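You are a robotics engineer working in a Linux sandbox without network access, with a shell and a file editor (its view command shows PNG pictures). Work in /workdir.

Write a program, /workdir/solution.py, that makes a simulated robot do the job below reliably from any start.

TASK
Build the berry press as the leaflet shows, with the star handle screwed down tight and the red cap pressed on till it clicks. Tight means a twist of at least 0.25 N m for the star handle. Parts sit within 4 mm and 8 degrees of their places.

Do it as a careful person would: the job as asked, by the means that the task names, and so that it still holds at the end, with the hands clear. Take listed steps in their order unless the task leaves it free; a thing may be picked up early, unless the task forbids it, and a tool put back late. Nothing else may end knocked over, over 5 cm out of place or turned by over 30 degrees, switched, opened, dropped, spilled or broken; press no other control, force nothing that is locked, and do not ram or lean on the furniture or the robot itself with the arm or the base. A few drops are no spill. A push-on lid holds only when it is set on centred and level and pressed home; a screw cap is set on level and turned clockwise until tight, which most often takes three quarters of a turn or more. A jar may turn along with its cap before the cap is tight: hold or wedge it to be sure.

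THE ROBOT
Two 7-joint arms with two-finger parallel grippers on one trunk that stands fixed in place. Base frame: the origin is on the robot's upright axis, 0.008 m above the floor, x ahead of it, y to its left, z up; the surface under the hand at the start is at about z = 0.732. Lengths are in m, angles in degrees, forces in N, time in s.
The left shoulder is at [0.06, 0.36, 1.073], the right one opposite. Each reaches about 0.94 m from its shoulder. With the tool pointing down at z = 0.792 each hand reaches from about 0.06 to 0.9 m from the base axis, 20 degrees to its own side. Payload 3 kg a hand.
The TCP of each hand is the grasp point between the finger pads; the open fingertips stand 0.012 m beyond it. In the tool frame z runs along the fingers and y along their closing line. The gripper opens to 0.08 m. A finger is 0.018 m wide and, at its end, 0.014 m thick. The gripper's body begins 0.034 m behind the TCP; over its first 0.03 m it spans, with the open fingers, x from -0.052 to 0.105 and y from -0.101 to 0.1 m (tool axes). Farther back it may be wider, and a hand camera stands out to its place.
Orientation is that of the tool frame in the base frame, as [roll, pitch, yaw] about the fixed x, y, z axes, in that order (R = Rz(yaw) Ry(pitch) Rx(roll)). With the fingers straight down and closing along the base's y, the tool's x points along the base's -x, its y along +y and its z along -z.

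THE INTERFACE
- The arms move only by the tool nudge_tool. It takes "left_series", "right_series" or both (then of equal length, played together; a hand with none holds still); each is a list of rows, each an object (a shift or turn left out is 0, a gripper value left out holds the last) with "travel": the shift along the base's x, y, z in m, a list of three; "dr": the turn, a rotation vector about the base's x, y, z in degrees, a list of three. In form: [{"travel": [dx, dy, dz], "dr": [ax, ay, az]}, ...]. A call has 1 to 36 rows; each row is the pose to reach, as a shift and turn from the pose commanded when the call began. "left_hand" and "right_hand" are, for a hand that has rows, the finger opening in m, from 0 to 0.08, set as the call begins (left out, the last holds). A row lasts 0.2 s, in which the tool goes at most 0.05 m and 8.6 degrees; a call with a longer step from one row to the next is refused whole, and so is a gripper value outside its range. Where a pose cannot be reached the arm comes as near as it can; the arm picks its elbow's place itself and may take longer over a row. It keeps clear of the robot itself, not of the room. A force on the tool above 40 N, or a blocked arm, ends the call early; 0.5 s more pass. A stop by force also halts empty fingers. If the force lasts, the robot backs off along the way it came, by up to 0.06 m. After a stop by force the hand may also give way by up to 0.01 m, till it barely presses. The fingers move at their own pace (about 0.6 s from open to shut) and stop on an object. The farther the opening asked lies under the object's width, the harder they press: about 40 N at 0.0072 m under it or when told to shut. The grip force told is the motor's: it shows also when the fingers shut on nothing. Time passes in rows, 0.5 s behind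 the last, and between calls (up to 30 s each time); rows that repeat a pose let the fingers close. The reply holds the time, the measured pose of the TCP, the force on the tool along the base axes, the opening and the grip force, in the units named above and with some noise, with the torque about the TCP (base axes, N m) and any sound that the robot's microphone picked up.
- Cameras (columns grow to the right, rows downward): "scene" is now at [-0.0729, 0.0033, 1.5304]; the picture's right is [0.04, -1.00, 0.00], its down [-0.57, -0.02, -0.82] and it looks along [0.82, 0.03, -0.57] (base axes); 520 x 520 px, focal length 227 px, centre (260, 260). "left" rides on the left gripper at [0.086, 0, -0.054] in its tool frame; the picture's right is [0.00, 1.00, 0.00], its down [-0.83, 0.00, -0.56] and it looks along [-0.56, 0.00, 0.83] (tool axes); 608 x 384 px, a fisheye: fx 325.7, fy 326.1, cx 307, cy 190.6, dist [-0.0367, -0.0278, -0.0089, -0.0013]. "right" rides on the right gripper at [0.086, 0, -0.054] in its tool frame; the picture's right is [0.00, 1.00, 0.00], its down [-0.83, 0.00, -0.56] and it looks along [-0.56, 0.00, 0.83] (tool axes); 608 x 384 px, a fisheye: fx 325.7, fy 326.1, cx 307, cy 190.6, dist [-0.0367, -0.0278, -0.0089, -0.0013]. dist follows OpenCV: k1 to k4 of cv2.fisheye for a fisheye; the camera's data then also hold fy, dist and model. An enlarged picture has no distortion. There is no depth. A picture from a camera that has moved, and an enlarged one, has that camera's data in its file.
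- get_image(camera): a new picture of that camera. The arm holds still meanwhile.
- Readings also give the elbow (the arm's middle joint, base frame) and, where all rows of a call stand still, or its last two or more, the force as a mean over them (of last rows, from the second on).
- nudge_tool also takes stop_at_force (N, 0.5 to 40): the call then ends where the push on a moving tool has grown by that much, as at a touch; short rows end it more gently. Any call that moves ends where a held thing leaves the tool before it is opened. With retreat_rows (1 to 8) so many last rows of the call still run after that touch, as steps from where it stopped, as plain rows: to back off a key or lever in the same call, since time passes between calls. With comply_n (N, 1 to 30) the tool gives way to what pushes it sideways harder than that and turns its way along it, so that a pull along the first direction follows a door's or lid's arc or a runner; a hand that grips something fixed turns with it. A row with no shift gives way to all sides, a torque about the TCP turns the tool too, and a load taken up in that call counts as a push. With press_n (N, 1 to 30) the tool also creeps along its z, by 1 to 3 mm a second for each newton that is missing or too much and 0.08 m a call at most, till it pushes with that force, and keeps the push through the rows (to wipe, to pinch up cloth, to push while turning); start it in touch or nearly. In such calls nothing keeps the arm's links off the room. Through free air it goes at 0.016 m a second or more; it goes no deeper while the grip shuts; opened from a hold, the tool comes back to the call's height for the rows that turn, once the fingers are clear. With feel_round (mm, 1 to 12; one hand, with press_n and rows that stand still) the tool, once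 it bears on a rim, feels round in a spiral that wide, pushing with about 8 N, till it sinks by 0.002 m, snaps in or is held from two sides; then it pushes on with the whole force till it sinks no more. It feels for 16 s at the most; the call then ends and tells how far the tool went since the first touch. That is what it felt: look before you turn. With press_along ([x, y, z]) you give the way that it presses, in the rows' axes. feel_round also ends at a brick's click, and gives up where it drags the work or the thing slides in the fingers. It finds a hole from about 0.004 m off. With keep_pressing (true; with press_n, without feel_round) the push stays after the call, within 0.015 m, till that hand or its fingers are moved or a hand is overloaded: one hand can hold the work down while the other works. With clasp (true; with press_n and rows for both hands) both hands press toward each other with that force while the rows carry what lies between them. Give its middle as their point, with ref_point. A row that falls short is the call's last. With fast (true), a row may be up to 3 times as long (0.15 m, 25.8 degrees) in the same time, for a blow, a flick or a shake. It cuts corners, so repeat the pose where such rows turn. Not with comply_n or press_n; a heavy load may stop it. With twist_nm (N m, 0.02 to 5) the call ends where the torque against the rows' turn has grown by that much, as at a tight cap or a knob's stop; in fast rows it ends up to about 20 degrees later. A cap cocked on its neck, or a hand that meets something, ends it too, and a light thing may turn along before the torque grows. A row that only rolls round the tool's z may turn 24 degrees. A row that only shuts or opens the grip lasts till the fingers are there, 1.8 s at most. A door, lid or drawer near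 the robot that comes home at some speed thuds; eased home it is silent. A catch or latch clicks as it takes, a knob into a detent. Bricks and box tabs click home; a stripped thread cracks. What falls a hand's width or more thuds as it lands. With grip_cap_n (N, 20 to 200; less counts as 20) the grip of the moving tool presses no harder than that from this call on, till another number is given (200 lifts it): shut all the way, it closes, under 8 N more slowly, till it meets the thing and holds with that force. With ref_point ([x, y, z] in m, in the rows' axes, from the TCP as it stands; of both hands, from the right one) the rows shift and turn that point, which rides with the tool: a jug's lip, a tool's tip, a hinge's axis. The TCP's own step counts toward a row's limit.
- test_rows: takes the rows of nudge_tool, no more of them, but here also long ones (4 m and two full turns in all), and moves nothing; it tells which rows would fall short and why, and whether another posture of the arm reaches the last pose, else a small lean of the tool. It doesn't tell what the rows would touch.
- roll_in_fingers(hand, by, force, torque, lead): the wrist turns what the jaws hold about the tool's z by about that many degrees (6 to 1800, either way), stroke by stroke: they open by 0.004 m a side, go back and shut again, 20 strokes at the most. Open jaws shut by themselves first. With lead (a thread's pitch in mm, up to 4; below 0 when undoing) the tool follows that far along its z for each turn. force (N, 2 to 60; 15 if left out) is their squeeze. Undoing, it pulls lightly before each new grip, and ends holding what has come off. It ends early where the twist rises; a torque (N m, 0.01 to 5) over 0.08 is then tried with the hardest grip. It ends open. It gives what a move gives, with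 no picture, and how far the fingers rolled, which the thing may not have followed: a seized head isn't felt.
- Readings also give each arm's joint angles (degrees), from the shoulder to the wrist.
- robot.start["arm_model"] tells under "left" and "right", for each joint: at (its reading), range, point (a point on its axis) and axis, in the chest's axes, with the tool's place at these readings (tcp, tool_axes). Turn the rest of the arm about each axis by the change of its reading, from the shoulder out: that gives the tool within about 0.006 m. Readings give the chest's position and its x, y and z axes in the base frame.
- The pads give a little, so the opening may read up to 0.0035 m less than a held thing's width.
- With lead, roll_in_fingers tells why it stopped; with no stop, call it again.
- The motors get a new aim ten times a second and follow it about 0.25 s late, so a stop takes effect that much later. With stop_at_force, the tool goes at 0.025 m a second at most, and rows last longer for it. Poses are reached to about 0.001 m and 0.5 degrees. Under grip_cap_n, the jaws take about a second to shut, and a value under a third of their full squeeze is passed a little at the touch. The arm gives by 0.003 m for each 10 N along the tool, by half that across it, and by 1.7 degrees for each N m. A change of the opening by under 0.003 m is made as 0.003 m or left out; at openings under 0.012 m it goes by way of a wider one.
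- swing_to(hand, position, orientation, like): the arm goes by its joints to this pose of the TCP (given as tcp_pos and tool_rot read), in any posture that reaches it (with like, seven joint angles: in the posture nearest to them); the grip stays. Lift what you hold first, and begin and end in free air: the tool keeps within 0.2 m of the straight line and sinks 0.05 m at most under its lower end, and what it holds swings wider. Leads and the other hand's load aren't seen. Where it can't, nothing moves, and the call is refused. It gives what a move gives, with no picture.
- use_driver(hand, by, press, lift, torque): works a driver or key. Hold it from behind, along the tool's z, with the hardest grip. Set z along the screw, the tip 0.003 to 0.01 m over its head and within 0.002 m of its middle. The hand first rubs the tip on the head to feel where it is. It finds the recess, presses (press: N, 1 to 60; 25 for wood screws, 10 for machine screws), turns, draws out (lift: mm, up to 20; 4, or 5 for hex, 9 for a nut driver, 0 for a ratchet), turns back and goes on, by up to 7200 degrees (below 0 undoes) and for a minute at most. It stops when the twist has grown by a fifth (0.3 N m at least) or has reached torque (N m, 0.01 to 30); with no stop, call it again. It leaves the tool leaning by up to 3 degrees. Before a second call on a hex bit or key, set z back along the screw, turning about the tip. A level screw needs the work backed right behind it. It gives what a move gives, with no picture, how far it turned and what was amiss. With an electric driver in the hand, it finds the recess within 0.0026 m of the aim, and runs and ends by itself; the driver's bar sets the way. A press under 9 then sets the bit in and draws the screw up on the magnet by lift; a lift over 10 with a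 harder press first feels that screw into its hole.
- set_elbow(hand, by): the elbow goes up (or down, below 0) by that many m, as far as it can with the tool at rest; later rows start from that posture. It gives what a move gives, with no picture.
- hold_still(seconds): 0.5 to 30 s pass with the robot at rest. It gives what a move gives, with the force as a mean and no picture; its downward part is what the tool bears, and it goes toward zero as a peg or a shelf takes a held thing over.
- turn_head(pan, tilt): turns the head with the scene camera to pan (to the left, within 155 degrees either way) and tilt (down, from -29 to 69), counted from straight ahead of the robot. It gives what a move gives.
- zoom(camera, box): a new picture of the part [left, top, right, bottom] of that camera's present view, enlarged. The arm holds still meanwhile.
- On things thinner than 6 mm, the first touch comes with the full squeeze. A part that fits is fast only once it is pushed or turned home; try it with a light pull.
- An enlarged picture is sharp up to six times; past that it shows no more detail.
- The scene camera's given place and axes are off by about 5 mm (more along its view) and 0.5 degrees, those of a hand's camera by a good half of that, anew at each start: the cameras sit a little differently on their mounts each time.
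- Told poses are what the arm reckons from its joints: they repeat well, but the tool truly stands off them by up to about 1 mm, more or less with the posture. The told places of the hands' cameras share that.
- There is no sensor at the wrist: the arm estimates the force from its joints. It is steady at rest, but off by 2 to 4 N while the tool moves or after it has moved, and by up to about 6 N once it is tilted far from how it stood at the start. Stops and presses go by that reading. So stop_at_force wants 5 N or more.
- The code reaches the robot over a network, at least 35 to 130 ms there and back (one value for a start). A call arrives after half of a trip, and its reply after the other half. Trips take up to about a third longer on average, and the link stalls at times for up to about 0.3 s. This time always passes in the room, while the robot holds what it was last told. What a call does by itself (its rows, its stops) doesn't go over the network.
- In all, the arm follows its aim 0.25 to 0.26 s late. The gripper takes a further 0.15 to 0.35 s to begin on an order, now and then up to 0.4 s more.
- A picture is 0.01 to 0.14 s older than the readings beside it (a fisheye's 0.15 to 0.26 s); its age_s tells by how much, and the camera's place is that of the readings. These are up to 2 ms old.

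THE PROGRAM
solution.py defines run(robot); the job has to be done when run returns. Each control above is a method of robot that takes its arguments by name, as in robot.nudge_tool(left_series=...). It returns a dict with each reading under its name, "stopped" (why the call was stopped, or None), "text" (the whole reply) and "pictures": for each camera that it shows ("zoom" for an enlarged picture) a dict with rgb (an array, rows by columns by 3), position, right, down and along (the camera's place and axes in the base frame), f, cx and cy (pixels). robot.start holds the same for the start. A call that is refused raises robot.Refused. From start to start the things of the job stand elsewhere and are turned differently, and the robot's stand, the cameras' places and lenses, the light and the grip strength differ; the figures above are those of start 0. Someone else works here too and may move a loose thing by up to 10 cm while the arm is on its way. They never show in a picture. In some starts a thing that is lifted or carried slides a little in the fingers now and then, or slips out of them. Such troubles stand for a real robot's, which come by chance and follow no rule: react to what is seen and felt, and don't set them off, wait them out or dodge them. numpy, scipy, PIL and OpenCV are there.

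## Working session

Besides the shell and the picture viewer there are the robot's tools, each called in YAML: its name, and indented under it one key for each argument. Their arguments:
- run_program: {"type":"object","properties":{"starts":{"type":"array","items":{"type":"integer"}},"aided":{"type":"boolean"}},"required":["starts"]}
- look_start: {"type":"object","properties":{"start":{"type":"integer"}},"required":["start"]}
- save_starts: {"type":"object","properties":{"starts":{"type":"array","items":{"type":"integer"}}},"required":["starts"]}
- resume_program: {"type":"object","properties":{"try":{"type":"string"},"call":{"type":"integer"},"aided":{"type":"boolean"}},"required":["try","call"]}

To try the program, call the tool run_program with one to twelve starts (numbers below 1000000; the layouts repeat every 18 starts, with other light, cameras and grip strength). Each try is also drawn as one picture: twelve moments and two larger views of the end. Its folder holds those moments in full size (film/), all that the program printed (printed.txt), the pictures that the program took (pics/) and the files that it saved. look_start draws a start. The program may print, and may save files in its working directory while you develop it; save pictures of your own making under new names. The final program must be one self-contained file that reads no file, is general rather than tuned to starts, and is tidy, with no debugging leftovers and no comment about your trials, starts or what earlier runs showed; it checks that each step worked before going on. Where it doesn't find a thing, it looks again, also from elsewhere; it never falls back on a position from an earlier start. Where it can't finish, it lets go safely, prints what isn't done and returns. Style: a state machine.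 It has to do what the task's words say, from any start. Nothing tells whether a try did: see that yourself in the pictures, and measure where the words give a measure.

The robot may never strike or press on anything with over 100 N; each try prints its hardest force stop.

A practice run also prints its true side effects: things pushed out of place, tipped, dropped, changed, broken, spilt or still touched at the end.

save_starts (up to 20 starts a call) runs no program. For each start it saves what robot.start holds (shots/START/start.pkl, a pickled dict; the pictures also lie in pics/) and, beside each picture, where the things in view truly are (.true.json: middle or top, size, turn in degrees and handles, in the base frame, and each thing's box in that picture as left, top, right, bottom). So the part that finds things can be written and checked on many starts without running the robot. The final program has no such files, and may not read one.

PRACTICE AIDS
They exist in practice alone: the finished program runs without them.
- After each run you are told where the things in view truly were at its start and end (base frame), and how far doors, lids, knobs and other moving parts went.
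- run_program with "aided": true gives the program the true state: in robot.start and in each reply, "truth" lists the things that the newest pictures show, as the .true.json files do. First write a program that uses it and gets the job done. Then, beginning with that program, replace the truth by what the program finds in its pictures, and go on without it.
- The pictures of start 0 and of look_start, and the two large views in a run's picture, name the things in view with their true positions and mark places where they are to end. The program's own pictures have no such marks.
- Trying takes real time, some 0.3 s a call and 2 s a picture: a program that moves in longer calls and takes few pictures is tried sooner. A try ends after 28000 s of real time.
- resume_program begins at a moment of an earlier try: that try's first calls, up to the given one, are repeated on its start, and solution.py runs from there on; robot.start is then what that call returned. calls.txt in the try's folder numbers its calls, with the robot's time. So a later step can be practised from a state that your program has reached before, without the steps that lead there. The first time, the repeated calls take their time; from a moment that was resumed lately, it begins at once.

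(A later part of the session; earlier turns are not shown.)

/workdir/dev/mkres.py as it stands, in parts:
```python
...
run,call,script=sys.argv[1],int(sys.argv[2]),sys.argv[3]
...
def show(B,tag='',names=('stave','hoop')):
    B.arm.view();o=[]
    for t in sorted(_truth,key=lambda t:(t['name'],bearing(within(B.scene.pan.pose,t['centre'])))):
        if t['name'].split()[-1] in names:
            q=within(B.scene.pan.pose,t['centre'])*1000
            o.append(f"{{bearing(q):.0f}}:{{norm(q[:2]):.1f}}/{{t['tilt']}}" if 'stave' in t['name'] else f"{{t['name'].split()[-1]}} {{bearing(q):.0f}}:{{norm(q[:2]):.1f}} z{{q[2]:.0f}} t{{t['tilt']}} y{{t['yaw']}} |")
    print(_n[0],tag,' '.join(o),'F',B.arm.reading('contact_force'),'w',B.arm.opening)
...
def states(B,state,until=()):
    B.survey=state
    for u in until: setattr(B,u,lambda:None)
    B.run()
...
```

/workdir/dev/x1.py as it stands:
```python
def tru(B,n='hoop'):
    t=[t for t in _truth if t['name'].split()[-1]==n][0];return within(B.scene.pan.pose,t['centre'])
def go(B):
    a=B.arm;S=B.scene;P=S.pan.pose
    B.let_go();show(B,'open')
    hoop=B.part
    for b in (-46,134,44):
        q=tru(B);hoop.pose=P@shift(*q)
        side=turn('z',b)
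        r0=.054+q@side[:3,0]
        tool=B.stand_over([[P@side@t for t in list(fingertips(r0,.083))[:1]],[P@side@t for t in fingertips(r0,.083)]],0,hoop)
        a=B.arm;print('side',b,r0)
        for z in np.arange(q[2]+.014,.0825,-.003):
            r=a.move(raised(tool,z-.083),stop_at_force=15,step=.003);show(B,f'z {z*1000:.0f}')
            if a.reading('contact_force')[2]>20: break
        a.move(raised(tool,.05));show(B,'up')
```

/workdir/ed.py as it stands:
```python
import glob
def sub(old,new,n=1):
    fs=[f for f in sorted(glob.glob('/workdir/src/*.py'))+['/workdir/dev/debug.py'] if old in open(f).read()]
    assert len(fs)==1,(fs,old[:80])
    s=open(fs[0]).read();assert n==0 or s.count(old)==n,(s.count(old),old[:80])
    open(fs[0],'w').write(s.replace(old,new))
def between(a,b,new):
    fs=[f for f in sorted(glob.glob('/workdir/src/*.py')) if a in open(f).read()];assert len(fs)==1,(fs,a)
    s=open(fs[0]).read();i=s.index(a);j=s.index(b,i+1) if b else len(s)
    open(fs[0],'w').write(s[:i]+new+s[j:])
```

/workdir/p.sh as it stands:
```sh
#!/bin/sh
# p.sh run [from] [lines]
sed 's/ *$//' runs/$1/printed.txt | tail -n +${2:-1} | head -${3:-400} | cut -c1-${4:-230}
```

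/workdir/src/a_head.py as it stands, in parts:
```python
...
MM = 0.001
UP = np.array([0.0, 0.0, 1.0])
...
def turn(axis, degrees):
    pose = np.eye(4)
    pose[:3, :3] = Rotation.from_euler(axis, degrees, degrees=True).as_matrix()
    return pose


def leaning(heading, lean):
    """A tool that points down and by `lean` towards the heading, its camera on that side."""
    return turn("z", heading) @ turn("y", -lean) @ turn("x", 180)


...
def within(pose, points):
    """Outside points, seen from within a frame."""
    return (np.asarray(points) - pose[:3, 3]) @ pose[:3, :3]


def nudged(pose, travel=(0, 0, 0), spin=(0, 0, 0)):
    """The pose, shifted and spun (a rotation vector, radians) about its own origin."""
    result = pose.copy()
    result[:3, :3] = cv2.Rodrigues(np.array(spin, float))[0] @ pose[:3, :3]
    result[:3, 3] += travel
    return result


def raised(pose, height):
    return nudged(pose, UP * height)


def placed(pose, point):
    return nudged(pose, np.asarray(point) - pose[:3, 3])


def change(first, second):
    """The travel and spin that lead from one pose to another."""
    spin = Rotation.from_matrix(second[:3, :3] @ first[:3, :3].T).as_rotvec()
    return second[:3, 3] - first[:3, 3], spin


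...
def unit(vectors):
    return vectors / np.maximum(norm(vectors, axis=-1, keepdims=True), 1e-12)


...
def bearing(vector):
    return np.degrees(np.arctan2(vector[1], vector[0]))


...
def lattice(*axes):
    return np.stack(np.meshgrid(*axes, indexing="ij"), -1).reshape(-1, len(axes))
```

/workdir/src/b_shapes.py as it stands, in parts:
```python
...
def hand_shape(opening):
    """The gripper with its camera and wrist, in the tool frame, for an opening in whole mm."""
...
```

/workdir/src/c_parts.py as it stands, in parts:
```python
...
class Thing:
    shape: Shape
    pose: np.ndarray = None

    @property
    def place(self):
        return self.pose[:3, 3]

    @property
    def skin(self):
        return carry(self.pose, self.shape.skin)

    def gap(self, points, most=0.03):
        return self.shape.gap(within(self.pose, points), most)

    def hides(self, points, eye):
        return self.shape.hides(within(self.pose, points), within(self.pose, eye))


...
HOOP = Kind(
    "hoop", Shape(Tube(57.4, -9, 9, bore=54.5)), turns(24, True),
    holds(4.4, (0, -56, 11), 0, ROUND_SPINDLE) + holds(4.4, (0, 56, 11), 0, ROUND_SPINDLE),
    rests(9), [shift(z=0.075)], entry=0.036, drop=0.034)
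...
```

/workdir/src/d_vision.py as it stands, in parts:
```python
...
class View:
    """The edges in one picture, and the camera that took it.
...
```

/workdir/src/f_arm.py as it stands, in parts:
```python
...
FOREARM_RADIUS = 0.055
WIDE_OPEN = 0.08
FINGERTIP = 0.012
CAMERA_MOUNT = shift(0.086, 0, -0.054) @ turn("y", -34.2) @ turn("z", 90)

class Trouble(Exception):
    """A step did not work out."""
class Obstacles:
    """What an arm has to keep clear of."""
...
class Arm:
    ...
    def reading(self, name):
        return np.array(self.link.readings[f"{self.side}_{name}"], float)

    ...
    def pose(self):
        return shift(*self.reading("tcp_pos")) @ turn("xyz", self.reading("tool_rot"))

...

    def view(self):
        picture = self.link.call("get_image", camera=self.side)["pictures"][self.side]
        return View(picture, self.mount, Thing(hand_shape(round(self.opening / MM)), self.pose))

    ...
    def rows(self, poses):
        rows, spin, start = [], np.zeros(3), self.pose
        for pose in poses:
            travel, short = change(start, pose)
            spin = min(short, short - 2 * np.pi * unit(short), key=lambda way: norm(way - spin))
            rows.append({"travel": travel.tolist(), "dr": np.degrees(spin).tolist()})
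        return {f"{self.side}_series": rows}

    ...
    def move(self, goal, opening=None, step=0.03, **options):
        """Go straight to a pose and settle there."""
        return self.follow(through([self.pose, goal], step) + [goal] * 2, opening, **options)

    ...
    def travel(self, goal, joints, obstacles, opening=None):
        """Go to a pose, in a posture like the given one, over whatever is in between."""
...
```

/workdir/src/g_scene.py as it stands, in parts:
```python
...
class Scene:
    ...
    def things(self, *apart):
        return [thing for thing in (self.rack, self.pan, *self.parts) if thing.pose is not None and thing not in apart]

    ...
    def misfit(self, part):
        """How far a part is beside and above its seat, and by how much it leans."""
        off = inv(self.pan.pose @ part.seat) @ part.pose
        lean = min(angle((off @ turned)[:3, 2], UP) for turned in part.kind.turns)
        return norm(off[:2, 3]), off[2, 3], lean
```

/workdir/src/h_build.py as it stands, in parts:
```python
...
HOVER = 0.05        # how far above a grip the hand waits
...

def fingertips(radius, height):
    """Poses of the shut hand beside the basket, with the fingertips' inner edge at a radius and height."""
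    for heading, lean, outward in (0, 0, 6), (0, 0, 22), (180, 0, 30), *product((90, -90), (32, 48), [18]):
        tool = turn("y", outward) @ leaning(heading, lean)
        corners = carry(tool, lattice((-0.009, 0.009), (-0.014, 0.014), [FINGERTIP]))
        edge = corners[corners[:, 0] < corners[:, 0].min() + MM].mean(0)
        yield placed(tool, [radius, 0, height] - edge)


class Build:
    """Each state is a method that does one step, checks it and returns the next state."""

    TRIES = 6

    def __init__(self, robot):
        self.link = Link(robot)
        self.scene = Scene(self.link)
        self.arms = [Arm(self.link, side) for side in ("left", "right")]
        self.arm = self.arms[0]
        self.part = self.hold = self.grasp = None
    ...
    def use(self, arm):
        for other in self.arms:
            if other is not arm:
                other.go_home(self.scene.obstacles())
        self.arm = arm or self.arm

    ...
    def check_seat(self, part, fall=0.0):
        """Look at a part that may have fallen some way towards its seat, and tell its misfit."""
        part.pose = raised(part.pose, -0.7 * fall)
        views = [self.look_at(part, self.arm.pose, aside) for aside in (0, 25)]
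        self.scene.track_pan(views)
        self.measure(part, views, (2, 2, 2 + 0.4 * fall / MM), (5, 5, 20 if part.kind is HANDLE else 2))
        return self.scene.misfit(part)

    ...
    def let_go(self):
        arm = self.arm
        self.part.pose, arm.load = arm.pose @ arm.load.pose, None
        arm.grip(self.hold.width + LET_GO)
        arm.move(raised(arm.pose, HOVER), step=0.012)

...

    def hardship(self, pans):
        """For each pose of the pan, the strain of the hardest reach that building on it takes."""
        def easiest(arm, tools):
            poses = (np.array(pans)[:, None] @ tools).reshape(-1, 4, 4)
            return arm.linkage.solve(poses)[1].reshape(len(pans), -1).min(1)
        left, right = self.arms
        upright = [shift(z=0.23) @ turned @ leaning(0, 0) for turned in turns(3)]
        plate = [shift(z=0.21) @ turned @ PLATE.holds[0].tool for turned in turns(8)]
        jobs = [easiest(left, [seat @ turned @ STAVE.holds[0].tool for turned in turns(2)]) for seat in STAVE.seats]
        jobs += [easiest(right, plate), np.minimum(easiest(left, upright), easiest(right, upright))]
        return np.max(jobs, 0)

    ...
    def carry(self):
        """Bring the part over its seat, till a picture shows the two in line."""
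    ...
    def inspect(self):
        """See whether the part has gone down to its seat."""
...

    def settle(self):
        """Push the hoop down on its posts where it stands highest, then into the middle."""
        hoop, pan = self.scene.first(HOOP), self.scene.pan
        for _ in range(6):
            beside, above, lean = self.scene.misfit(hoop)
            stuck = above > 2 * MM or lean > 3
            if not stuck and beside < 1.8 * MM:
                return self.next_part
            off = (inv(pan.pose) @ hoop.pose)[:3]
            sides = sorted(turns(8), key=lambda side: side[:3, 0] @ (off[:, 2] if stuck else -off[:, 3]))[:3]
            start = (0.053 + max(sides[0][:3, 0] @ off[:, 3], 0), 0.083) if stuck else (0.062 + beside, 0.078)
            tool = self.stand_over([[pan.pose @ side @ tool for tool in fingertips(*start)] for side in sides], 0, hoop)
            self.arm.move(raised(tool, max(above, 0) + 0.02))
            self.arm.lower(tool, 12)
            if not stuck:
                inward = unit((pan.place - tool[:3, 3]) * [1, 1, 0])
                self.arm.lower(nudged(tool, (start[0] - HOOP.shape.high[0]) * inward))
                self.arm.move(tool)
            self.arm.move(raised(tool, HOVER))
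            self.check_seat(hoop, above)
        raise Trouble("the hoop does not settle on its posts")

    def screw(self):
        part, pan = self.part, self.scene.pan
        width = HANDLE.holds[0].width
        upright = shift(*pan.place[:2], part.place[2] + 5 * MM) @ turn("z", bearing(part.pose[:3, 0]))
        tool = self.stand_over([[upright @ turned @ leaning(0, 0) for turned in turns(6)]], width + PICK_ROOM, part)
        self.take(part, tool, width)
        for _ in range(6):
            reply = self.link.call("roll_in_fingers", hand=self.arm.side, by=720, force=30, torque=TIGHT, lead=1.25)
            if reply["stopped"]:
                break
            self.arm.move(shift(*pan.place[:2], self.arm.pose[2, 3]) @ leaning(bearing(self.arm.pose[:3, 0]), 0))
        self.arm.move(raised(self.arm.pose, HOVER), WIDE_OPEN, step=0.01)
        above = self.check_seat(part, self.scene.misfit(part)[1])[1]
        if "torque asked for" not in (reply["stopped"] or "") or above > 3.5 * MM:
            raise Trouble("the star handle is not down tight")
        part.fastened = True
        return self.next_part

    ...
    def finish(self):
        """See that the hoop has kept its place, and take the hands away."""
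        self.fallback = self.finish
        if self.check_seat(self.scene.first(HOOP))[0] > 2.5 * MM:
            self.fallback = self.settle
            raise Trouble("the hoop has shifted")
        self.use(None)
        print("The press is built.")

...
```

```bash
cd /workdir; ./p.sh 022_start3 1 40
```

```text
279 open hoop 28:2.7 z75 t1 y18.0 | -180:44.6/3 -135:44.8/3 -90:44.8/3 -46:44.1/3 -1:45.5/0 45:45.7/0 90:44.2/3 135:45.8/1 F [ 0.2  1.  -0.4] w 0.0114
side -46 0.05473104614561396
283 z 89 hoop 28:2.7 z75 t1 y18.0 | -180:44.6/3 -135:44.8/3 -90:44.8/3 -46:44.1/3 -1:45.5/0 45:45.7/0 90:44.2/3 135:45.8/1 F [-0.7  0.   1.5] w 0.0
285 z 86 hoop 28:2.7 z75 t1 y18.0 | -180:44.6/3 -135:44.8/3 -90:44.8/3 -46:44.1/3 -1:45.5/0 45:45.7/0 90:44.2/3 135:45.8/1 F [-0.2  0.2  1.1] w 0.0
287 z 83 hoop 44:3.3 z75 t0 y18.0 | -180:44.6/3 -135:44.8/3 -90:44.8/3 -46:44.1/3 -1:45.5/0 45:45.7/0 90:44.2/3 135:45.8/1 F [-0.9  0.4  4.1] w 0.0
289 up hoop 28:2.7 z75 t0 y18.0 | -180:44.6/3 -135:44.8/3 -90:44.8/3 -46:44.1/3 -1:45.5/0 45:45.7/0 90:44.2/3 135:45.8/1 F [ 0.3  0.5 -0.8] w 0.0
side 134 0.05326895385438604
295 z 89 hoop 28:2.7 z75 t0 y18.0 | -180:44.6/3 -135:44.8/3 -90:44.8/3 -46:44.1/3 -1:45.5/0 45:45.7/0 90:44.2/3 135:45.8/1 F [ 0.4 -1.1  0.9] w 0.0
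297 z 86 hoop 28:2.7 z75 t0 y18.0 | -180:44.6/3 -135:44.8/3 -90:44.8/3 -46:44.1/3 -1:45.5/0 45:45.7/0 90:44.2/3 135:45.8/1 F [0.3 0.7 0.9] w 0.0
299 z 83 hoop 44:3.3 z75 t1 y18.0 | -180:44.6/3 -135:44.8/3 -90:44.8/3 -46:44.1/3 -1:45.5/0 45:45.7/0 90:44.2/3 135:45.8/1 F [-1.8 -0.2  5.5] w 0.0
301 up hoop 44:3.3 z75 t0 y18.0 | -180:44.6/3 -135:44.8/3 -90:44.8/3 -46:44.1/3 -1:45.5/0 45:45.7/0 90:44.2/3 135:45.8/1 F [ 0.4 -0.3  1.1] w 0.0
side 44 0.057278765059558645
305 z 89 hoop 44:3.3 z75 t0 y18.0 | -180:44.6/3 -135:44.8/3 -90:44.8/3 -46:44.1/3 -1:45.5/0 45:45.7/0 90:44.2/3 135:45.8/1 F [0.1 0.  0.5] w 0.0
307 z 86 hoop 44:3.3 z75 t0 y18.0 | -180:44.6/3 -135:44.8/3 -90:44.8/3 -46:44.1/3 -1:45.5/0 45:45.7/0 90:44.2/3 135:45.8/1 F [-0.1 -0.1  1.3] w 0.0
309 z 83 hoop 28:2.7 z75 t0 y18.0 | -180:44.6/3 -135:44.8/3 -90:44.8/3 -46:44.1/3 -1:45.5/0 45:45.7/0 90:44.2/3 135:45.8/1 F [0.4 0.5 5.1] w 0.0
311 up hoop 28:2.7 z75 t0 y18.0 | -180:44.6/3 -135:44.8/3 -90:44.8/3 -46:44.1/3 -1:45.5/0 45:45.7/0 90:44.2/3 135:45.8/1 F [ 1.5 -0.8  0.3] w 0.0
```

```bash
cd /workdir && sed -i "s/    B.let_go();show(B,'open')/    show(B,'held');B.let_go();show(B,'open')/" dev/x1.py && python dev/mkres.py 018_start3 276 dev/x1.py
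```

```text
(no output)
```

resume_program:
  try: "runs/018_start3"
  call: 276
  aided: true

```text
start 3: the program ran to its end; ended at 447 s after 4 calls; force stops 0; side effects: none; picture: runs/023_start3/film.png
truly, at the start (base frame, m): berry press pan middle [0.696, 0.09, 0.827], turned -92.0 degrees; oak stave middle [0.757, 0.233, 0.787], turned -92.0 degrees; oak stave middle [0.759, 0.285, 0.787], turned -92.0 degrees; oak stave middle [0.76, 0.337, 0.787], turned -92.0 degrees; oak stave middle [0.762, 0.389, 0.787], turned -92.0 degrees; oak stave middle [0.657, 0.236, 0.787], turned -92.0 degrees; oak stave middle [0.659, 0.288, 0.787], turned -92.0 degrees; oak stave middle [0.66, 0.34, 0.787], turned -92.0 degrees; oak stave middle [0.662, 0.392, 0.787], turned -92.0 degrees; basket hoop middle [0.781, -0.109, 0.751], turned -7.0 degrees; pressing plate middle [0.713, -0.266, 0.763], turned -81.0 degrees; spacer block middle [0.575, -0.043, 0.764], turned 61.0 degrees; thrust washer middle [0.658, -0.078, 0.747], turned 77.0 degrees; star handle middle [0.593, -0.212, 0.754], turned 15.0 degrees; spindle cap middle [0.699, 0.318, 0.752], turned -85.0 degrees; berry press leaflet middle [0.964, -0.173, 0.865], turned -93.0 degrees
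truly, at the end (base frame, m): berry press pan middle [0.696, 0.09, 0.827], turned -92.0 degrees; oak stave middle [0.663, 0.091, 0.799], turned 178.0 degrees; oak stave middle [0.741, 0.121, 0.799], turned -135.0 degrees; oak stave middle [0.709, 0.136, 0.799], turned -92.0 degrees; oak stave middle [0.676, 0.123, 0.799], turned -47.0 degrees; oak stave middle [0.753, 0.088, 0.799], turned -2.0 degrees; oak stave middle [0.739, 0.056, 0.799], turned 133.0 degrees; oak stave middle [0.707, 0.046, 0.799], turned 88.0 degrees; oak stave middle [0.675, 0.06, 0.799], turned 43.0 degrees; basket hoop middle [0.711, 0.093, 0.844], turned 18.0 degrees; pressing plate middle [0.713, -0.266, 0.763], turned -81.0 degrees; spacer block middle [0.575, -0.043, 0.764], turned 61.0 degrees; thrust washer middle [0.658, -0.078, 0.747], turned 77.0 degrees; star handle middle [0.593, -0.212, 0.754], turned 15.0 degrees; spindle cap middle [0.699, 0.318, 0.752], turned -85.0 degrees; press parts board middle [0.703, 0.09, 0.744], turned -92.0 degrees
```

```bash
cd /workdir; ./p.sh 023_start3 1 40
```

```text
277 held hoop 161:0.6 z107 t1 y19.0 | -180:46.6/0 -135:46.2/0 -90:46.8/0 -46:45.5/0 -1:45.5/0 45:45.7/0 90:45.2/0 136:46.5/0 F [ 0.7  1.  -1.7] w 0.0044
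280 open hoop 140:4.8 z102 t3 y18.0 | -180:46.6/0 -135:46.2/0 -90:44.8/3 -46:44.1/3 1:43.4/3 45:45.7/0 90:45.2/0 135:45.8/0 F [ 1.4  0.7 -1.4] w 0.0114
Traceback (most recent call last):
  File "solution.py", line 1634, in run
    try: go(B)
         ~~^^^
  File "solution.py", line 1653, in go
    tool=B.stand_over([[P@side@t for t in list(fingertips(r0,.083))[:1]],[P@side@t for t in fingertips(r0,.083)]],0,hoop)
  File "solution.py", line 1250, in stand_over
    raise Trouble("neither arm gets to the press")
<run_path>.Trouble: neither arm gets to the press
```

```bash
cd /workdir && sed -i "s/,0,hoop)/,0,*S.parts[:9])/" dev/x1.py && python dev/mkres.py 018_start3 276 dev/x1.py
```

```text
(no output)
```

resume_program:
  try: "runs/018_start3"
  call: 276
  aided: true

```text
start 3: the program ran to its end; ended at 506 s after 56 calls; force stops 0; side effects: none; picture: runs/024_start3/film.png
truly, at the start (base frame, m): berry press pan middle [0.696, 0.09, 0.827], turned -92.0 degrees; oak stave middle [0.757, 0.233, 0.787], turned -92.0 degrees; oak stave middle [0.759, 0.285, 0.787], turned -92.0 degrees; oak stave middle [0.76, 0.337, 0.787], turned -92.0 degrees; oak stave middle [0.762, 0.389, 0.787], turned -92.0 degrees; oak stave middle [0.657, 0.236, 0.787], turned -92.0 degrees; oak stave middle [0.659, 0.288, 0.787], turned -92.0 degrees; oak stave middle [0.66, 0.34, 0.787], turned -92.0 degrees; oak stave middle [0.662, 0.392, 0.787], turned -92.0 degrees; basket hoop middle [0.781, -0.109, 0.751], turned -7.0 degrees; pressing plate middle [0.713, -0.266, 0.763], turned -81.0 degrees; spacer block middle [0.575, -0.043, 0.764], turned 61.0 degrees; thrust washer middle [0.658, -0.078, 0.747], turned 77.0 degrees; star handle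 middle [0.593, -0.212, 0.754], turned 15.0 degrees; spindle cap middle [0.699, 0.318, 0.752], turned -85.0 degrees; berry press leaflet middle [0.964, -0.173, 0.865], turned -93.0 degrees
truly, at the end (base frame, m): berry press pan middle [0.696, 0.09, 0.827], turned -92.0 degrees; oak stave middle [0.663, 0.091, 0.799], turned 178.0 degrees; oak stave middle [0.74, 0.12, 0.799], turned -137.0 degrees; oak stave middle [0.708, 0.134, 0.799], turned -92.0 degrees; oak stave middle [0.677, 0.122, 0.799], turned -47.0 degrees; oak stave middle [0.753, 0.088, 0.799], turned -2.0 degrees; oak stave middle [0.739, 0.056, 0.799], turned 133.0 degrees; oak stave middle [0.707, 0.046, 0.799], turned 88.0 degrees; oak stave middle [0.675, 0.06, 0.799], turned 43.0 degrees; basket hoop middle [0.706, 0.087, 0.815], turned 18.0 degrees; pressing plate middle [0.713, -0.266, 0.763], turned -81.0 degrees; spacer block middle [0.575, -0.043, 0.764], turned 61.0 degrees; thrust washer middle [0.658, -0.078, 0.747], turned 77.0 degrees; star handle middle [0.593, -0.212, 0.754], turned 15.0 degrees; spindle cap middle [0.699, 0.318, 0.752], turned -85.0 degrees; press parts board middle [0.703, 0.09, 0.744], turned -92.0 degrees
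```

```bash
cd /workdir; ./p.sh 024_start3 1 40
```

```text
277 held hoop 161:0.6 z107 t1 y19.0 | -180:46.6/0 -135:46.2/0 -90:46.8/0 -46:45.5/0 -1:45.5/0 45:45.7/0 90:45.2/0 136:46.5/0 F [ 0.7  1.  -1.7] w 0.0044
280 open hoop 140:4.8 z102 t3 y18.0 | -180:46.6/0 -135:46.2/0 -90:44.8/3 -46:44.1/3 1:43.4/3 45:45.7/0 90:45.2/0 135:45.8/0 F [ 1.6  0.8 -1.3] w 0.0114
side -46 0.04921452358957819
284 z 116 hoop 140:4.8 z102 t3 y18.0 | -180:46.6/0 -135:46.2/0 -90:44.8/3 -46:44.1/3 1:43.4/3 45:45.7/0 90:45.2/0 135:45.8/0 F [-0.5  0.6  1.5] w 0.0
286 z 113 hoop -26:3.9 z83 t12 y18.0 | -180:44.6/4 -135:44.8/3 -90:44.8/3 -46:44.1/3 1:43.4/3 45:45.7/0 90:44.2/2 135:44.4/3 F [-0.3  0.7  1.8] w 0.0
288 z 110 hoop -26:3.9 z83 t12 y18.0 | -180:44.6/4 -135:44.8/3 -90:44.8/3 -46:44.1/3 1:43.4/3 45:45.7/0 90:44.2/2 135:44.4/3 F [0.2 0.  2.1] w 0.0
290 z 107 hoop -26:3.9 z83 t12 y18.0 | -180:44.6/4 -135:44.8/3 -90:44.8/3 -46:44.1/3 1:43.4/3 45:45.7/0 90:44.2/2 135:44.4/3 F [-0.9  1.1  1. ] w 0.0
292 z 104 hoop -26:3.9 z83 t12 y18.0 | -180:44.6/4 -135:44.8/3 -90:44.8/3 -46:44.1/3 1:43.4/3 45:45.7/0 90:44.2/2 135:44.4/3 F [-1.3  0.9  0.4] w 0.0
294 z 101 hoop -26:3.9 z83 t12 y18.0 | -180:44.6/4 -135:44.8/3 -90:44.8/3 -46:44.1/3 1:43.4/3 45:45.7/0 90:44.2/2 135:44.4/3 F [-0.4  0.4  1.1] w 0.0
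296 z 98 hoop -26:3.9 z83 t12 y18.0 | -180:44.6/4 -135:44.8/3 -90:44.8/3 -46:44.1/3 1:43.4/3 45:45.7/0 90:44.2/2 135:44.4/3 F [-0.2  1.4  1.1] w 0.0
298 z 95 hoop -26:3.9 z83 t12 y18.0 | -180:44.6/4 -135:44.8/3 -90:44.8/3 -46:44.1/3 1:43.4/3 45:45.7/0 90:44.2/2 135:44.4/3 F [0.1 1.3 1.7] w 0.0
300 z 92 hoop -26:3.9 z83 t12 y18.0 | -180:44.6/4 -135:44.8/3 -90:44.8/3 -46:44.1/3 1:43.4/3 45:45.7/0 90:44.2/2 135:44.4/3 F [-0.9  0.3  1.4] w 0.0
302 z 89 hoop -26:3.9 z83 t12 y18.0 | -180:44.6/4 -135:44.8/3 -90:44.8/3 -46:44.1/3 1:43.4/3 45:45.7/0 90:44.2/2 135:44.4/3 F [0.2 0.3 1.5] w 0.0
304 z 86 hoop -26:3.9 z83 t12 y18.0 | -180:44.6/4 -135:44.8/3 -90:44.8/3 -46:44.1/3 1:43.4/3 45:45.7/0 90:44.2/2 135:44.4/3 F [-0.5  0.3  0.1] w 0.0
306 z 83 hoop -26:3.9 z83 t12 y18.0 | -180:44.6/4 -135:44.8/3 -90:44.8/3 -46:44.1/3 1:43.4/3 45:45.7/0 90:44.2/2 135:44.4/3 F [1.2 1.4 3.8] w 0.0
308 up hoop -26:3.9 z83 t12 y18.0 | -180:44.6/4 -135:44.8/3 -90:44.8/3 -46:44.1/3 1:43.4/3 45:45.7/0 90:45.2/2 135:44.4/3 F [-0.9  0.7 -0.1] w 0.0
side 134 0.050376637168126584
314 z 97 hoop -26:3.9 z82 t9 y17.0 | -179:44.6/4 -135:44.8/3 -90:44.8/2 -46:44.1/3 1:43.4/3 45:45.7/0 90:45.2/2 134:43.7/4 F [-0.1  1.8  4.6] w 0.0
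316 z 94 hoop -37:4.4 z79 t5 y17.0 | -180:44.6/3 -135:44.8/3 -90:44.8/2 -46:44.1/3 1:43.4/3 45:45.7/0 90:44.2/2 135:44.4/3 F [0.7 0.8 5.8] w 0.0
318 z 91 hoop -35:3.0 z73 t3 y18.0 | -179:44.6/4 -135:44.8/3 -90:44.8/2 -46:44.1/3 1:43.4/3 45:45.7/0 90:45.2/2 135:44.4/3 F [ 0.4 -0.8  1.2] w 0.0
320 z 88 hoop -35:3.0 z73 t3 y18.0 | -179:44.6/4 -135:44.8/3 -90:44.8/2 -46:44.1/3 1:43.4/3 45:45.7/0 90:45.2/2 135:44.4/3 F [-0.2 -0.4  1. ] w 0.0
322 z 85 hoop -35:3.0 z73 t3 y18.0 | -179:44.6/4 -135:44.8/3 -90:44.8/2 -46:44.1/3 1:43.4/3 45:45.7/0 90:45.2/2 135:44.4/3 F [0.1 0.1 1.8] w 0.0
324 up hoop -35:3.0 z73 t3 y18.0 | -179:44.6/4 -135:44.8/3 -90:44.8/2 -46:44.1/3 1:43.4/3 45:45.7/0 90:45.2/2 135:44.4/3 F [-0.7  0.7  0. ] w 0.0
side 44 0.05458799670892238
328 z 87 hoop -35:3.0 z73 t3 y18.0 | -179:44.6/4 -135:44.8/3 -90:44.8/2 -46:44.1/3 1:43.4/3 45:45.7/0 90:45.2/2 135:44.4/3 F [0.5 0.7 0.8] w 0.0
330 z 84 hoop -35:3.0 z73 t3 y18.0 | -179:44.6/4 -135:44.8/3 -90:44.8/2 -46:44.1/3 1:43.4/3 45:45.7/0 90:45.2/2 135:44.4/3 F [0.4 0.3 1.5] w 0.0
332 up hoop -35:3.0 z73 t3 y18.0 | -179:44.6/4 -135:44.8/3 -90:44.8/2 -46:44.1/3 1:43.4/3 45:45.7/0 90:45.2/2 135:44.4/3 F [1.  0.  0.3] w 0.0
```

```bash
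cd /workdir && python - <<'E'
from ed import *
between("def fingertips(radius, height):","class Build:",'''def clasping(heading, lean):
    """A half-open hand beside the hoop, with a corner of each fingertip on its wall."""
    tool = leaning(heading, lean)
    corners = carry(tool, lattice((-0.009, 0.009), [0], [FINGERTIP]))
    wall = np.sqrt(HOOP.shape.high[0] ** 2 - (HALF_OPEN / 2) ** 2)
    return placed(tool, [wall, 0, MM] - corners[corners[:, 0].argmin()])


''')
sub("WIDE_OPEN = 0.08\n","WIDE_OPEN = 0.08\nHALF_OPEN = 0.04\n")
between("    def settle(self):","    def screw(self):",'''    def settle(self):
        """Take the hoop between both hands, and set it level and centred on its posts."""
        scene, hoop = self.scene, self.scene.first(HOOP)
        if not self.hoop_is_amiss():
            return self.next_part
        seat = scene.pan.pose @ hoop.seat
        axis = hoop.pose[:3, 2] * np.sign(hoop.pose[2, 2])
        askew = nudged(placed(seat, hoop.place), spin=np.cross(UP, axis))
        centred = raised(seat, max(hoop.place[2] - seat[2, 3], 6 * MM))
        level = placed(seat, [*hoop.place[:2], centred[2, 3]])
        stages = (askew, 8), (askew, -2), (level, -2), (centred, -2), (raised(seat, 3 * MM), -2), (seat, -2), (seat, 8)
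        series = {}
        for arm, stance in self.clasp_stances(askew, hoop).items():
            grip = inv(askew) @ stance.tool
            outward = unit(grip[:3, 3] * [1, 1, 0])
            tools = [pose @ nudged(grip, gap * MM * outward) for pose, gap in stages]
            hands = [other.hand for other in self.arms if other is not arm]
            arm.travel(raised(tools[0], HOVER), stance.joints, Obstacles(scene.bench, scene.things() + hands), HALF_OPEN)
            arm.move(tools[0], step=0.012)
            series |= arm.rows([nudged(first, *np.multiply(change(first, second), done / 6))
                                for first, second in zip(tools, tools[1:]) for done in range(1, 7)])
        self.link.call("nudge_tool", **series)
        for arm in self.arms:
            arm.move(nudged(arm.pose, -HOVER * arm.pose[:3, 2]), step=0.012)
        self.use(self.arm)
        hoop.pose = seat
        self.check_seat(hoop)
        if self.hoop_is_amiss():
            raise Trouble("the hoop has not settled on its posts")
        return self.next_part

''')
sub('''    def hardship(self, pans):''','''    def clasp_stances(self, pose, hoop):
        """For each arm its stance, on opposite sides of the hoop; the arm that is at the press comes first."""
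        obstacles, choices = self.scene.obstacles(hoop), []
        arms = sorted(self.arms, key=lambda arm: arm is not self.arm)
        for heading in np.arange(45, 136, 15) - bearing(pose[:3, 0]):
            sides = {arm: pose @ turn("z", heading + 180 * (arm.side == "right")) for arm in arms}
            choices.append({arm: arm.stance(side @ CLASPS, HALF_OPEN, obstacles, [0], HOVER) for arm, side in sides.items()})
        stances = min(choices, key=lambda choice: sum(stance.cost for stance in choice.values()))
        if not all(stances.values()):
            raise Trouble("the hands do not both get to the hoop")
        return stances

    def hoop_is_amiss(self):
        beside, above, lean = self.scene.misfit(self.scene.first(HOOP))
        return np.hypot(beside, above) > 2.6 * MM or lean > 4

    def hardship(self, pans):''')
sub('''

class Build:''','''

CLASPS = [clasping(180, 50), clasping(180, 62), clasping(0, -12), clasping(0, -28)]


class Build:''')
sub('''    def view(self):
        picture = self.link.call("get_image", camera=self.side)["pictures"][self.side]
        return View(picture, self.mount, Thing(hand_shape(round(self.opening / MM)), self.pose))''','''    @property
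    def hand(self):
        return Thing(hand_shape(round(self.opening / MM)), self.pose)

    def view(self):
        return View(self.link.call("get_image", camera=self.side)["pictures"][self.side], self.mount, self.hand)''')
sub('''        if self.check_seat(self.scene.first(HOOP))[0] > 2.5 * MM:
''','''        self.check_seat(self.scene.first(HOOP))
        if self.hoop_is_amiss():
''')
E
cat > dev/x1.py <<'E'
def go(B):
    show(B,'held');B.let_go();show(B,'open')
    B.inspect();B.settle();show(B,'settled')
    states(B,B.next_part);show(B,'end')
E
python dev/mkres.py 018_start3 276 dev/x1.py
```

```text
(no output)
```

resume_program:
  try: "runs/018_start3"
  call: 276
  aided: true

```text
start 3: the program ran to its end; ended at 487 s after 27 calls; force stops 0; side effects: none; picture: runs/025_start3/film.png
truly, at the start (base frame, m): berry press pan middle [0.696, 0.09, 0.827], turned -92.0 degrees; oak stave middle [0.757, 0.233, 0.787], turned -92.0 degrees; oak stave middle [0.759, 0.285, 0.787], turned -92.0 degrees; oak stave middle [0.76, 0.337, 0.787], turned -92.0 degrees; oak stave middle [0.762, 0.389, 0.787], turned -92.0 degrees; oak stave middle [0.657, 0.236, 0.787], turned -92.0 degrees; oak stave middle [0.659, 0.288, 0.787], turned -92.0 degrees; oak stave middle [0.66, 0.34, 0.787], turned -92.0 degrees; oak stave middle [0.662, 0.392, 0.787], turned -92.0 degrees; basket hoop middle [0.781, -0.109, 0.751], turned -7.0 degrees; pressing plate middle [0.713, -0.266, 0.763], turned -81.0 degrees; spacer block middle [0.575, -0.043, 0.764], turned 61.0 degrees; thrust washer middle [0.658, -0.078, 0.747], turned 77.0 degrees; star handle middle [0.593, -0.212, 0.754], turned 15.0 degrees; spindle cap middle [0.699, 0.318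, 0.752], turned -85.0 degrees; berry press leaflet middle [0.964, -0.173, 0.865], turned -93.0 degrees
truly, at the end (base frame, m): berry press pan middle [0.696, 0.09, 0.827], turned -92.0 degrees; oak stave middle [0.663, 0.091, 0.799], turned 178.0 degrees; oak stave middle [0.741, 0.121, 0.799], turned -136.0 degrees; oak stave middle [0.709, 0.136, 0.799], turned -92.0 degrees; oak stave middle [0.676, 0.123, 0.799], turned -47.0 degrees; oak stave middle [0.753, 0.088, 0.799], turned -2.0 degrees; oak stave middle [0.739, 0.056, 0.799], turned 133.0 degrees; oak stave middle [0.707, 0.046, 0.799], turned 88.0 degrees; oak stave middle [0.675, 0.06, 0.799], turned 43.0 degrees; basket hoop middle [0.708, 0.09, 0.838], turned 17.0 degrees; pressing plate middle [0.713, -0.266, 0.763], turned -81.0 degrees; spacer block middle [0.575, -0.043, 0.764], turned 61.0 degrees; thrust washer middle [0.658, -0.078, 0.747], turned 77.0 degrees; star handle middle [0.593, -0.212, 0.754], turned 15.0 degrees; spindle cap middle [0.699, 0.318, 0.752], turned -85.0 degrees; press parts board middle [0.703, 0.09, 0.744], turned -92.0 degrees
```

```bash
cd /workdir; ./p.sh 025_start3 1 150 170
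```

```text
277 held hoop 161:0.6 z107 t1 y19.0 | -180:46.6/0 -135:46.2/0 -90:46.8/0 -46:45.5/0 -1:45.5/0 45:45.7/0 90:45.2/0 136:46.5/0 F [ 0.7  1.  -1.7] w 0.0044
280 open hoop 140:4.8 z102 t3 y18.0 | -180:46.6/0 -135:46.2/0 -90:44.8/3 -46:44.1/3 1:43.4/3 45:45.7/0 90:45.2/0 135:45.8/0 F [ 1.4  0.7 -1.4] w 0.0114
446.4 # 280 INSPECT hoop r [ 42  38  -6  95 -65  36 -75] w 0.0114 cpu 0
      misfit [ 0.8 32.2  0.1]
      #286 fit pan v2 q0.79 moved [0.1 0.2 0. ] [ 0.  -0.  -0.1] tilt 0/0 err [-0.1  0.   0.2]
      #286 fit hoop v2 q0.87 moved [ 2.5  2.7 18.9] [-1.8  2.6 -0. ] tilt 3/3 err [ 0.  -0.7  1.8]
      misfit [ 4.1 28.6  3.2]
451.1 # 286 SETTLE hoop r [ 44  32  -6 106 -70  36 -67] w 0.0796 cpu 1
      misfit [ 4.1 28.6  3.2]
      #303 fit pan v2 q0.80 moved [-0.5 -0.3 -0.2] [ 0.  -0.   0.1] tilt 0/0 err [-0.6 -0.3 -0.1]
      #303 fit hoop v2 q0.37 moved [1.5 2.7 3. ] [-15.    5.7   0. ] tilt 16/1 err [  0.9   2.  -18.1]
Traceback (most recent call last):
  File "solution.py", line 1666, in run
    try: go(B)
         ~~^^^
  File "solution.py", line 1677, in go
    B.inspect();B.settle();show(B,'settled')
                ~~~~~~~~^^
  File "solution.py", line 1623, in g
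    return f(s)
  File "solution.py", line 1497, in settle
    self.check_seat(hoop)
    ~~~~~~~~~~~~~~~^^^^^^
  File "solution.py", line 1159, in check_seat
    self.measure(part, views, (2, 2, 2 + 0.4 * fall / MM), (5, 5, 20 if part.kind is HANDLE else 2))
    ~~~~~~~~~~~~^^^^^^^^^^^^^^^^^^^^^^^^^^^^^^^^^^^^^^^^^^^^^^^^^^^^^^^^^^^^^^^^^^^^^^^^^^^^^^^^^^^^
  File "solution.py", line 1152, in measure
    raise Trouble(f"the {part.kind.name} is not where it should be")
<run_path>.Trouble: the hoop is not where it should be
```

```bash
cd /workdir && cat > dev/x1.py <<'E'
def split(B):
    c=B.link.call
    def call(n,**a):
        if 'left_series' in a and 'right_series' in a:
            for k in range(0,36,3):
                b={}
                for h in a:
                    z=a[h][k-1] if k else dict(travel=[0,0,0],dr=[0,0,0])
                    b[h]=[{q:np.subtract(r[q],z[q]).tolist() for q in r} for r in a[h][k:k+3]+[a[h][k+2]]*3]
                r=c(n,**b);P=B.scene.pan.pose
                print([(within(P,x.pose[:3,3])*1000,x.reading('contact_force')@P[:3,:3],x.opening) for x in B.arms]);show(B,k)
            return r
        return c(n,**a)
    B.link.call=call
def go(B):
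    show(B,'held');B.let_go();show(B,'open');split(B)
    B.inspect();B.settle();show(B,'settled')
E
python dev/mkres.py 018_start3 276 dev/x1.py
```

```text
(no output)
```

resume_program:
  try: "runs/018_start3"
  call: 276
  aided: true

```text
start 3: the program ran to its end; ended at 502 s after 50 calls; force stops 0; side effects: none; picture: runs/026_start3/film.png
truly, at the start (base frame, m): berry press pan middle [0.696, 0.09, 0.827], turned -92.0 degrees; oak stave middle [0.757, 0.233, 0.787], turned -92.0 degrees; oak stave middle [0.759, 0.285, 0.787], turned -92.0 degrees; oak stave middle [0.76, 0.337, 0.787], turned -92.0 degrees; oak stave middle [0.762, 0.389, 0.787], turned -92.0 degrees; oak stave middle [0.657, 0.236, 0.787], turned -92.0 degrees; oak stave middle [0.659, 0.288, 0.787], turned -92.0 degrees; oak stave middle [0.66, 0.34, 0.787], turned -92.0 degrees; oak stave middle [0.662, 0.392, 0.787], turned -92.0 degrees; basket hoop middle [0.781, -0.109, 0.751], turned -7.0 degrees; pressing plate middle [0.713, -0.266, 0.763], turned -81.0 degrees; spacer block middle [0.575, -0.043, 0.764], turned 61.0 degrees; thrust washer middle [0.658, -0.078, 0.747], turned 77.0 degrees; star handle middle [0.593, -0.212, 0.754], turned 15.0 degrees; spindle cap middle [0.699, 0.318, 0.752], turned -85.0 degrees; berry press leaflet middle [0.964, -0.173, 0.865], turned -93.0 degrees
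truly, at the end (base frame, m): berry press pan middle [0.696, 0.09, 0.827], turned -92.0 degrees; oak stave middle [0.662, 0.091, 0.799], turned 178.0 degrees; oak stave middle [0.742, 0.121, 0.799], turned -136.0 degrees; oak stave middle [0.709, 0.135, 0.799], turned -92.0 degrees; oak stave middle [0.676, 0.123, 0.799], turned -47.0 degrees; oak stave middle [0.753, 0.088, 0.799], turned -2.0 degrees; oak stave middle [0.739, 0.056, 0.799], turned 133.0 degrees; oak stave middle [0.706, 0.045, 0.799], turned 88.0 degrees; oak stave middle [0.675, 0.06, 0.799], turned 43.0 degrees; basket hoop middle [0.709, 0.09, 0.839], turned 18.0 degrees; pressing plate middle [0.713, -0.266, 0.763], turned -81.0 degrees; spacer block middle [0.575, -0.043, 0.764], turned 61.0 degrees; thrust washer middle [0.658, -0.078, 0.747], turned 77.0 degrees; star handle middle [0.592, -0.212, 0.754], turned 15.0 degrees; spindle cap middle [0.699, 0.318, 0.752], turned -85.0 degrees; press parts board middle [0.703, 0.09, 0.744], turned -92.0 degrees
```

```bash
cd /workdir; ./p.sh 026_start3 10 27 190 | sed 's/array//g'
```

```text
[(([-69.2,  18.5, 111.8]), ([-0.2,  1.1,  0.7]), 0.04), (([ 65.1, -12.8, 114. ]), ([ 0. , -0.1,  1.3]), 0.0396)]
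294 0 hoop 138:4.5 z102 t3 y18.0 | -180:46.3/0 -134:46.0/0 -90:44.9/3 -46:44.3/3 1:43.8/3 45:45.9/0 90:45.2/0 135:45.5/0 F [-0.1  0.   1.3] w 0.0396
[(([-66.2,  18.2, 112.1]), ([-6.3,  1.1, -0.6]), 0.0402), (([ 62.6, -11.5, 113.6]), ([ 4.2, -2.4,  1.1]), 0.0398)]
296 3 hoop 138:4.5 z103 t3 y18.0 | -180:46.3/0 -134:46.0/0 -90:44.9/2 -46:44.3/3 1:43.8/3 45:45.9/0 90:45.2/0 135:45.5/0 F [-2.5 -4.1  1.1] w 0.0398
[(([-66. ,  18. , 112.6]), ([-4.3,  2.9, -1.3]), 0.0402), (([ 62.9, -11.3, 112.6]), ([ 4.7, -3.6,  0.4]), 0.0398)]
298 6 hoop 127:3.9 z103 t3 y19.0 | -180:46.3/0 -134:46.0/0 -90:44.9/2 -46:44.3/3 1:43.8/3 45:45.9/0 90:45.2/0 135:45.5/0 F [-3.7 -4.6  0.4] w 0.0398
[(([-66. ,  17.3, 113.7]), ([-5.5,  3.6, -0.8]), 0.0402), (([ 63. , -12. , 110.7]), ([ 6.1, -3.8,  1.3]), 0.0398)]
300 9 hoop 127:3.9 z103 t3 y19.0 | -180:46.3/0 -134:46.0/0 -90:44.9/2 -46:44.3/3 1:43.8/3 45:45.9/0 90:45.2/0 135:45.5/0 F [-4.  -6.   1.3] w 0.0398
[(([-65. ,  16.4, 114.8]), ([-6.2,  2. ,  0.1]), 0.0402), (([ 63.8, -13.4, 111. ]), ([ 4.2, -0.4,  2.2]), 0.0398)]
302 12 hoop 138:3.1 z103 t2 y18.0 | -180:46.3/0 -134:46.0/0 -91:45.9/2 -45:45.0/2 1:43.8/3 45:45.9/0 90:45.2/0 135:45.5/0 F [-0.5 -4.2  2.2] w 0.0398
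[(([-64.3,  15.4, 116. ]), ([-5.8,  2.6,  1.1]), 0.0402), (([ 64.7, -14.4, 111. ]), ([3.2, 1.6, 1.7]), 0.0398)]
304 15 hoop 139:1.7 z104 t1 y18.0 | -180:46.3/0 -134:46.0/0 -90:45.9/1 -46:45.7/1 1:43.8/3 45:45.9/0 90:45.2/0 135:45.5/0 F [ 1.5 -3.2  1.7] w 0.0398
[(([-63.3,  15.1, 103.1]), ([-4.7,  1. ,  2.7]), 0.0402), (([ 65.3, -14.5,  98.7]), ([ 5. , -1.8,  2.3]), 0.0398)]
306 18 hoop 151:0.3 z100 t2 y18.0 | -180:45.3/1 -134:46.0/0 -91:45.9/1 -46:45.7/2 1:43.8/3 45:45.9/0 90:45.2/0 135:45.5/1 F [-2.  -4.9  2.3] w 0.0398
[(([-61.2,  13.8,  88.9]), ([-2.2,  1.7,  0.6]), 0.04), (([ 63.4, -14.7,  86. ]), ([-1. , -0.2,  0.6]), 0.0396)]
308 21 hoop 13:0.8 z98 t1 y17.0 | -180:45.3/2 -134:46.0/0 -91:45.9/1 -45:45.0/2 1:44.8/3 45:45.9/0 90:45.2/0 135:45.5/2 F [-0.2  1.   0.6] w 0.0396
[(([-61.5,  14. ,  88.2]), ([-1.7,  1.4,  0.7]), 0.04), (([ 63.3, -14.6,  84.7]), ([-0.3,  0.2,  1.9]), 0.0396)]
310 24 hoop 151:0.3 z97 t1 y18.0 | -180:45.3/2 -134:46.0/0 -91:46.9/0 -45:45.0/2 -1:44.8/3 45:45.9/0 90:45.2/0 135:45.5/1 F [0.2 0.3 1.9] w 0.0396
[(([-61.2,  14.4,  86.3]), ([-1.2,  0.5,  1.7]), 0.04), (([ 63.3, -14.9,  82.6]), ([-1.1,  0.8,  1.3]), 0.0396)]
312 27 hoop 104:1.2 z97 t1 y17.0 | -180:45.3/1 -134:46.0/0 -91:46.9/0 -45:45.0/3 -1:44.8/2 45:45.9/0 90:45.2/0 135:45.5/0 F [0.8 1.1 1.3] w 0.0396
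[(([-65.9,  15. ,  86.4]), ([0.3, 0.4, 0.8]), 0.04), (([ 68.2, -16.3,  82.8]), ([-1.8,  0.7,  0.3]), 0.0396)]
314 30 hoop 104:1.2 z97 t2 y18.0 | -180:45.3/1 -134:46.0/0 -90:45.9/0 -46:44.3/3 -1:44.8/2 45:45.9/0 90:45.2/0 134:46.3/0 F [0.8 1.8 0.3] w 0.0396
[(([-70.3,  16. ,  86.5]), ([0.1, 0.9, 0.3]), 0.04), (([ 72.8, -16.8,  82.7]), ([-0.4, -0.4,  1.1]), 0.0396)]
316 33 hoop 104:1.2 z97 t2 y18.0 | -180:45.3/1 -134:46.0/0 -90:45.9/0 -46:44.3/3 -1:44.8/2 45:45.9/0 90:45.2/0 134:46.3/0 F [-0.4  0.4  1.1] w 0.0396
      #326 fit pan v2 q0.80 moved [-0.4 -0.4 -0.2] [-0.   0.   0.1] tilt 0/0 err [-0.6 -0.3  0. ]
      #326 fit hoop v2 q0.29 moved [0.9 0.  1.2] [-3.2  2.9  0. ] tilt 4/2 err [ -0.6  -0.6 -20.8]
Traceback (most recent call last):
```

```bash
cd /workdir && python - <<'E'
from ed import *
between("    def settle(self):","    def screw(self):",'''    def settle(self):
        """With both hands, push the hoop down off the staves' tops, then set it centred on its posts."""
        scene, hoop = self.scene, self.scene.first(HOOP)
        for _ in range(5):
            if not self.hoop_is_amiss():
                return self.next_part
            seat = scene.pan.pose @ hoop.seat
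            askew = nudged(placed(seat, hoop.place), spin=np.cross(UP, hoop.pose[:3, 2]) * np.sign(hoop.pose[2, 2]))
            if hoop.skin[:, 2].max() > seat[2, 3] + 0.02:
                stages = [(raised(pose, height * MM), -3) for pose, height in ((askew, 20), (askew, 11), (seat, 17))]
            else:
                centred = raised(seat, 4 * MM)
                level = placed(seat, [*hoop.place[:2], centred[2, 3]])
                stages = [(askew, 8), (askew, -2), (level, -2), (centred, -2), (raised(seat, -MM), -2)]
            self.work_both_hands(hoop, [*stages, (stages[-1][0], 8)])
            hoop.pose = seat
            self.check_seat(hoop)
        raise Trouble("the hoop does not settle on its posts")

''')
sub('''    def hoop_is_amiss(self):''','''    def work_both_hands(self, hoop, stages):
        """Lead both hands through stages: poses of a hoop, each with the fingertips' gap to it in mm."""
        series, start = {}, stages[0][0]
        for arm, stance in self.clasp_stances(start, hoop).items():
            grip = inv(start) @ stance.tool
            tools = [pose @ nudged(grip, gap * MM * unit(grip[:3, 3] * [1, 1, 0])) for pose, gap in stages]
            things = self.scene.things() + [other.hand for other in self.arms if other is not arm]
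            arm.travel(raised(tools[0], HOVER), stance.joints, Obstacles(self.scene.bench, things), HALF_OPEN)
            arm.move(tools[0], step=0.008)
            series |= arm.rows([nudged(first, *np.multiply(change(first, second), min(row / 6, 1)))
                                for first, second in zip(tools, tools[1:]) for row in range(1, 8)])
        self.link.call("nudge_tool", **series)
        for arm in self.arms:
            arm.move(raised(arm.pose, HOVER), step=0.012)
        self.use(self.arm)

    def hoop_is_amiss(self):''')
E
cat > dev/x1.py <<'E'
def go(B):
    show(B,'held');B.let_go();show(B,'open')
    B.inspect();B.settle();show(B,'settled')
    states(B,B.next_part);show(B,'end')
E
python dev/mkres.py 018_start3 276 dev/x1.py
```

```text
(no output)
```

resume_program:
  try: "runs/018_start3"
  call: 276
  aided: true

```text
start 3: the program ran to its end; ended at 988 s after 246 calls; force stops 0; side effects: none; picture: runs/027_start3/film.png
truly, at the start (base frame, m): berry press pan middle [0.696, 0.09, 0.827], turned -92.0 degrees; oak stave middle [0.757, 0.233, 0.787], turned -92.0 degrees; oak stave middle [0.759, 0.285, 0.787], turned -92.0 degrees; oak stave middle [0.76, 0.337, 0.787], turned -92.0 degrees; oak stave middle [0.762, 0.389, 0.787], turned -92.0 degrees; oak stave middle [0.657, 0.236, 0.787], turned -92.0 degrees; oak stave middle [0.659, 0.288, 0.787], turned -92.0 degrees; oak stave middle [0.66, 0.34, 0.787], turned -92.0 degrees; oak stave middle [0.662, 0.392, 0.787], turned -92.0 degrees; basket hoop middle [0.781, -0.109, 0.751], turned -7.0 degrees; pressing plate middle [0.713, -0.266, 0.763], turned -81.0 degrees; spacer block middle [0.575, -0.043, 0.764], turned 61.0 degrees; thrust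 washer middle [0.658, -0.078, 0.747], turned 77.0 degrees; star handle middle [0.593, -0.212, 0.754], turned 15.0 degrees; spindle cap middle [0.699, 0.318, 0.752], turned -85.0 degrees; berry press leaflet middle [0.964, -0.173, 0.865], turned -93.0 degrees
truly, at the end (base frame, m): berry press pan middle [0.696, 0.09, 0.827], turned -92.0 degrees; oak stave middle [0.661, 0.092, 0.799], turned 178.0 degrees; oak stave middle [0.741, 0.122, 0.799], turned -137.0 degrees; oak stave middle [0.709, 0.136, 0.799], turned -92.0 degrees; oak stave middle [0.676, 0.123, 0.799], turned -47.0 degrees; oak stave middle [0.754, 0.088, 0.799], turned -2.0 degrees; oak stave middle [0.739, 0.056, 0.799], turned 133.0 degrees; oak stave middle [0.706, 0.044, 0.799], turned 88.0 degrees; oak stave middle [0.674, 0.058, 0.799], turned 43.0 degrees; basket hoop middle [0.708, 0.09, 0.817], turned 18.0 degrees; pressing plate middle [0.708, 0.09, 0.793], turned -26.0 degrees; spacer block middle [0.708, 0.09, 0.836], turned 105.0 degrees; thrust washer middle [0.707, 0.09, 0.863], turned -45.0 degrees; star handle middle [0.708, 0.09, 0.88], turned 72.0 degrees; spindle cap middle [0.708, 0.09, 0.91], turned -99.0 degrees
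```

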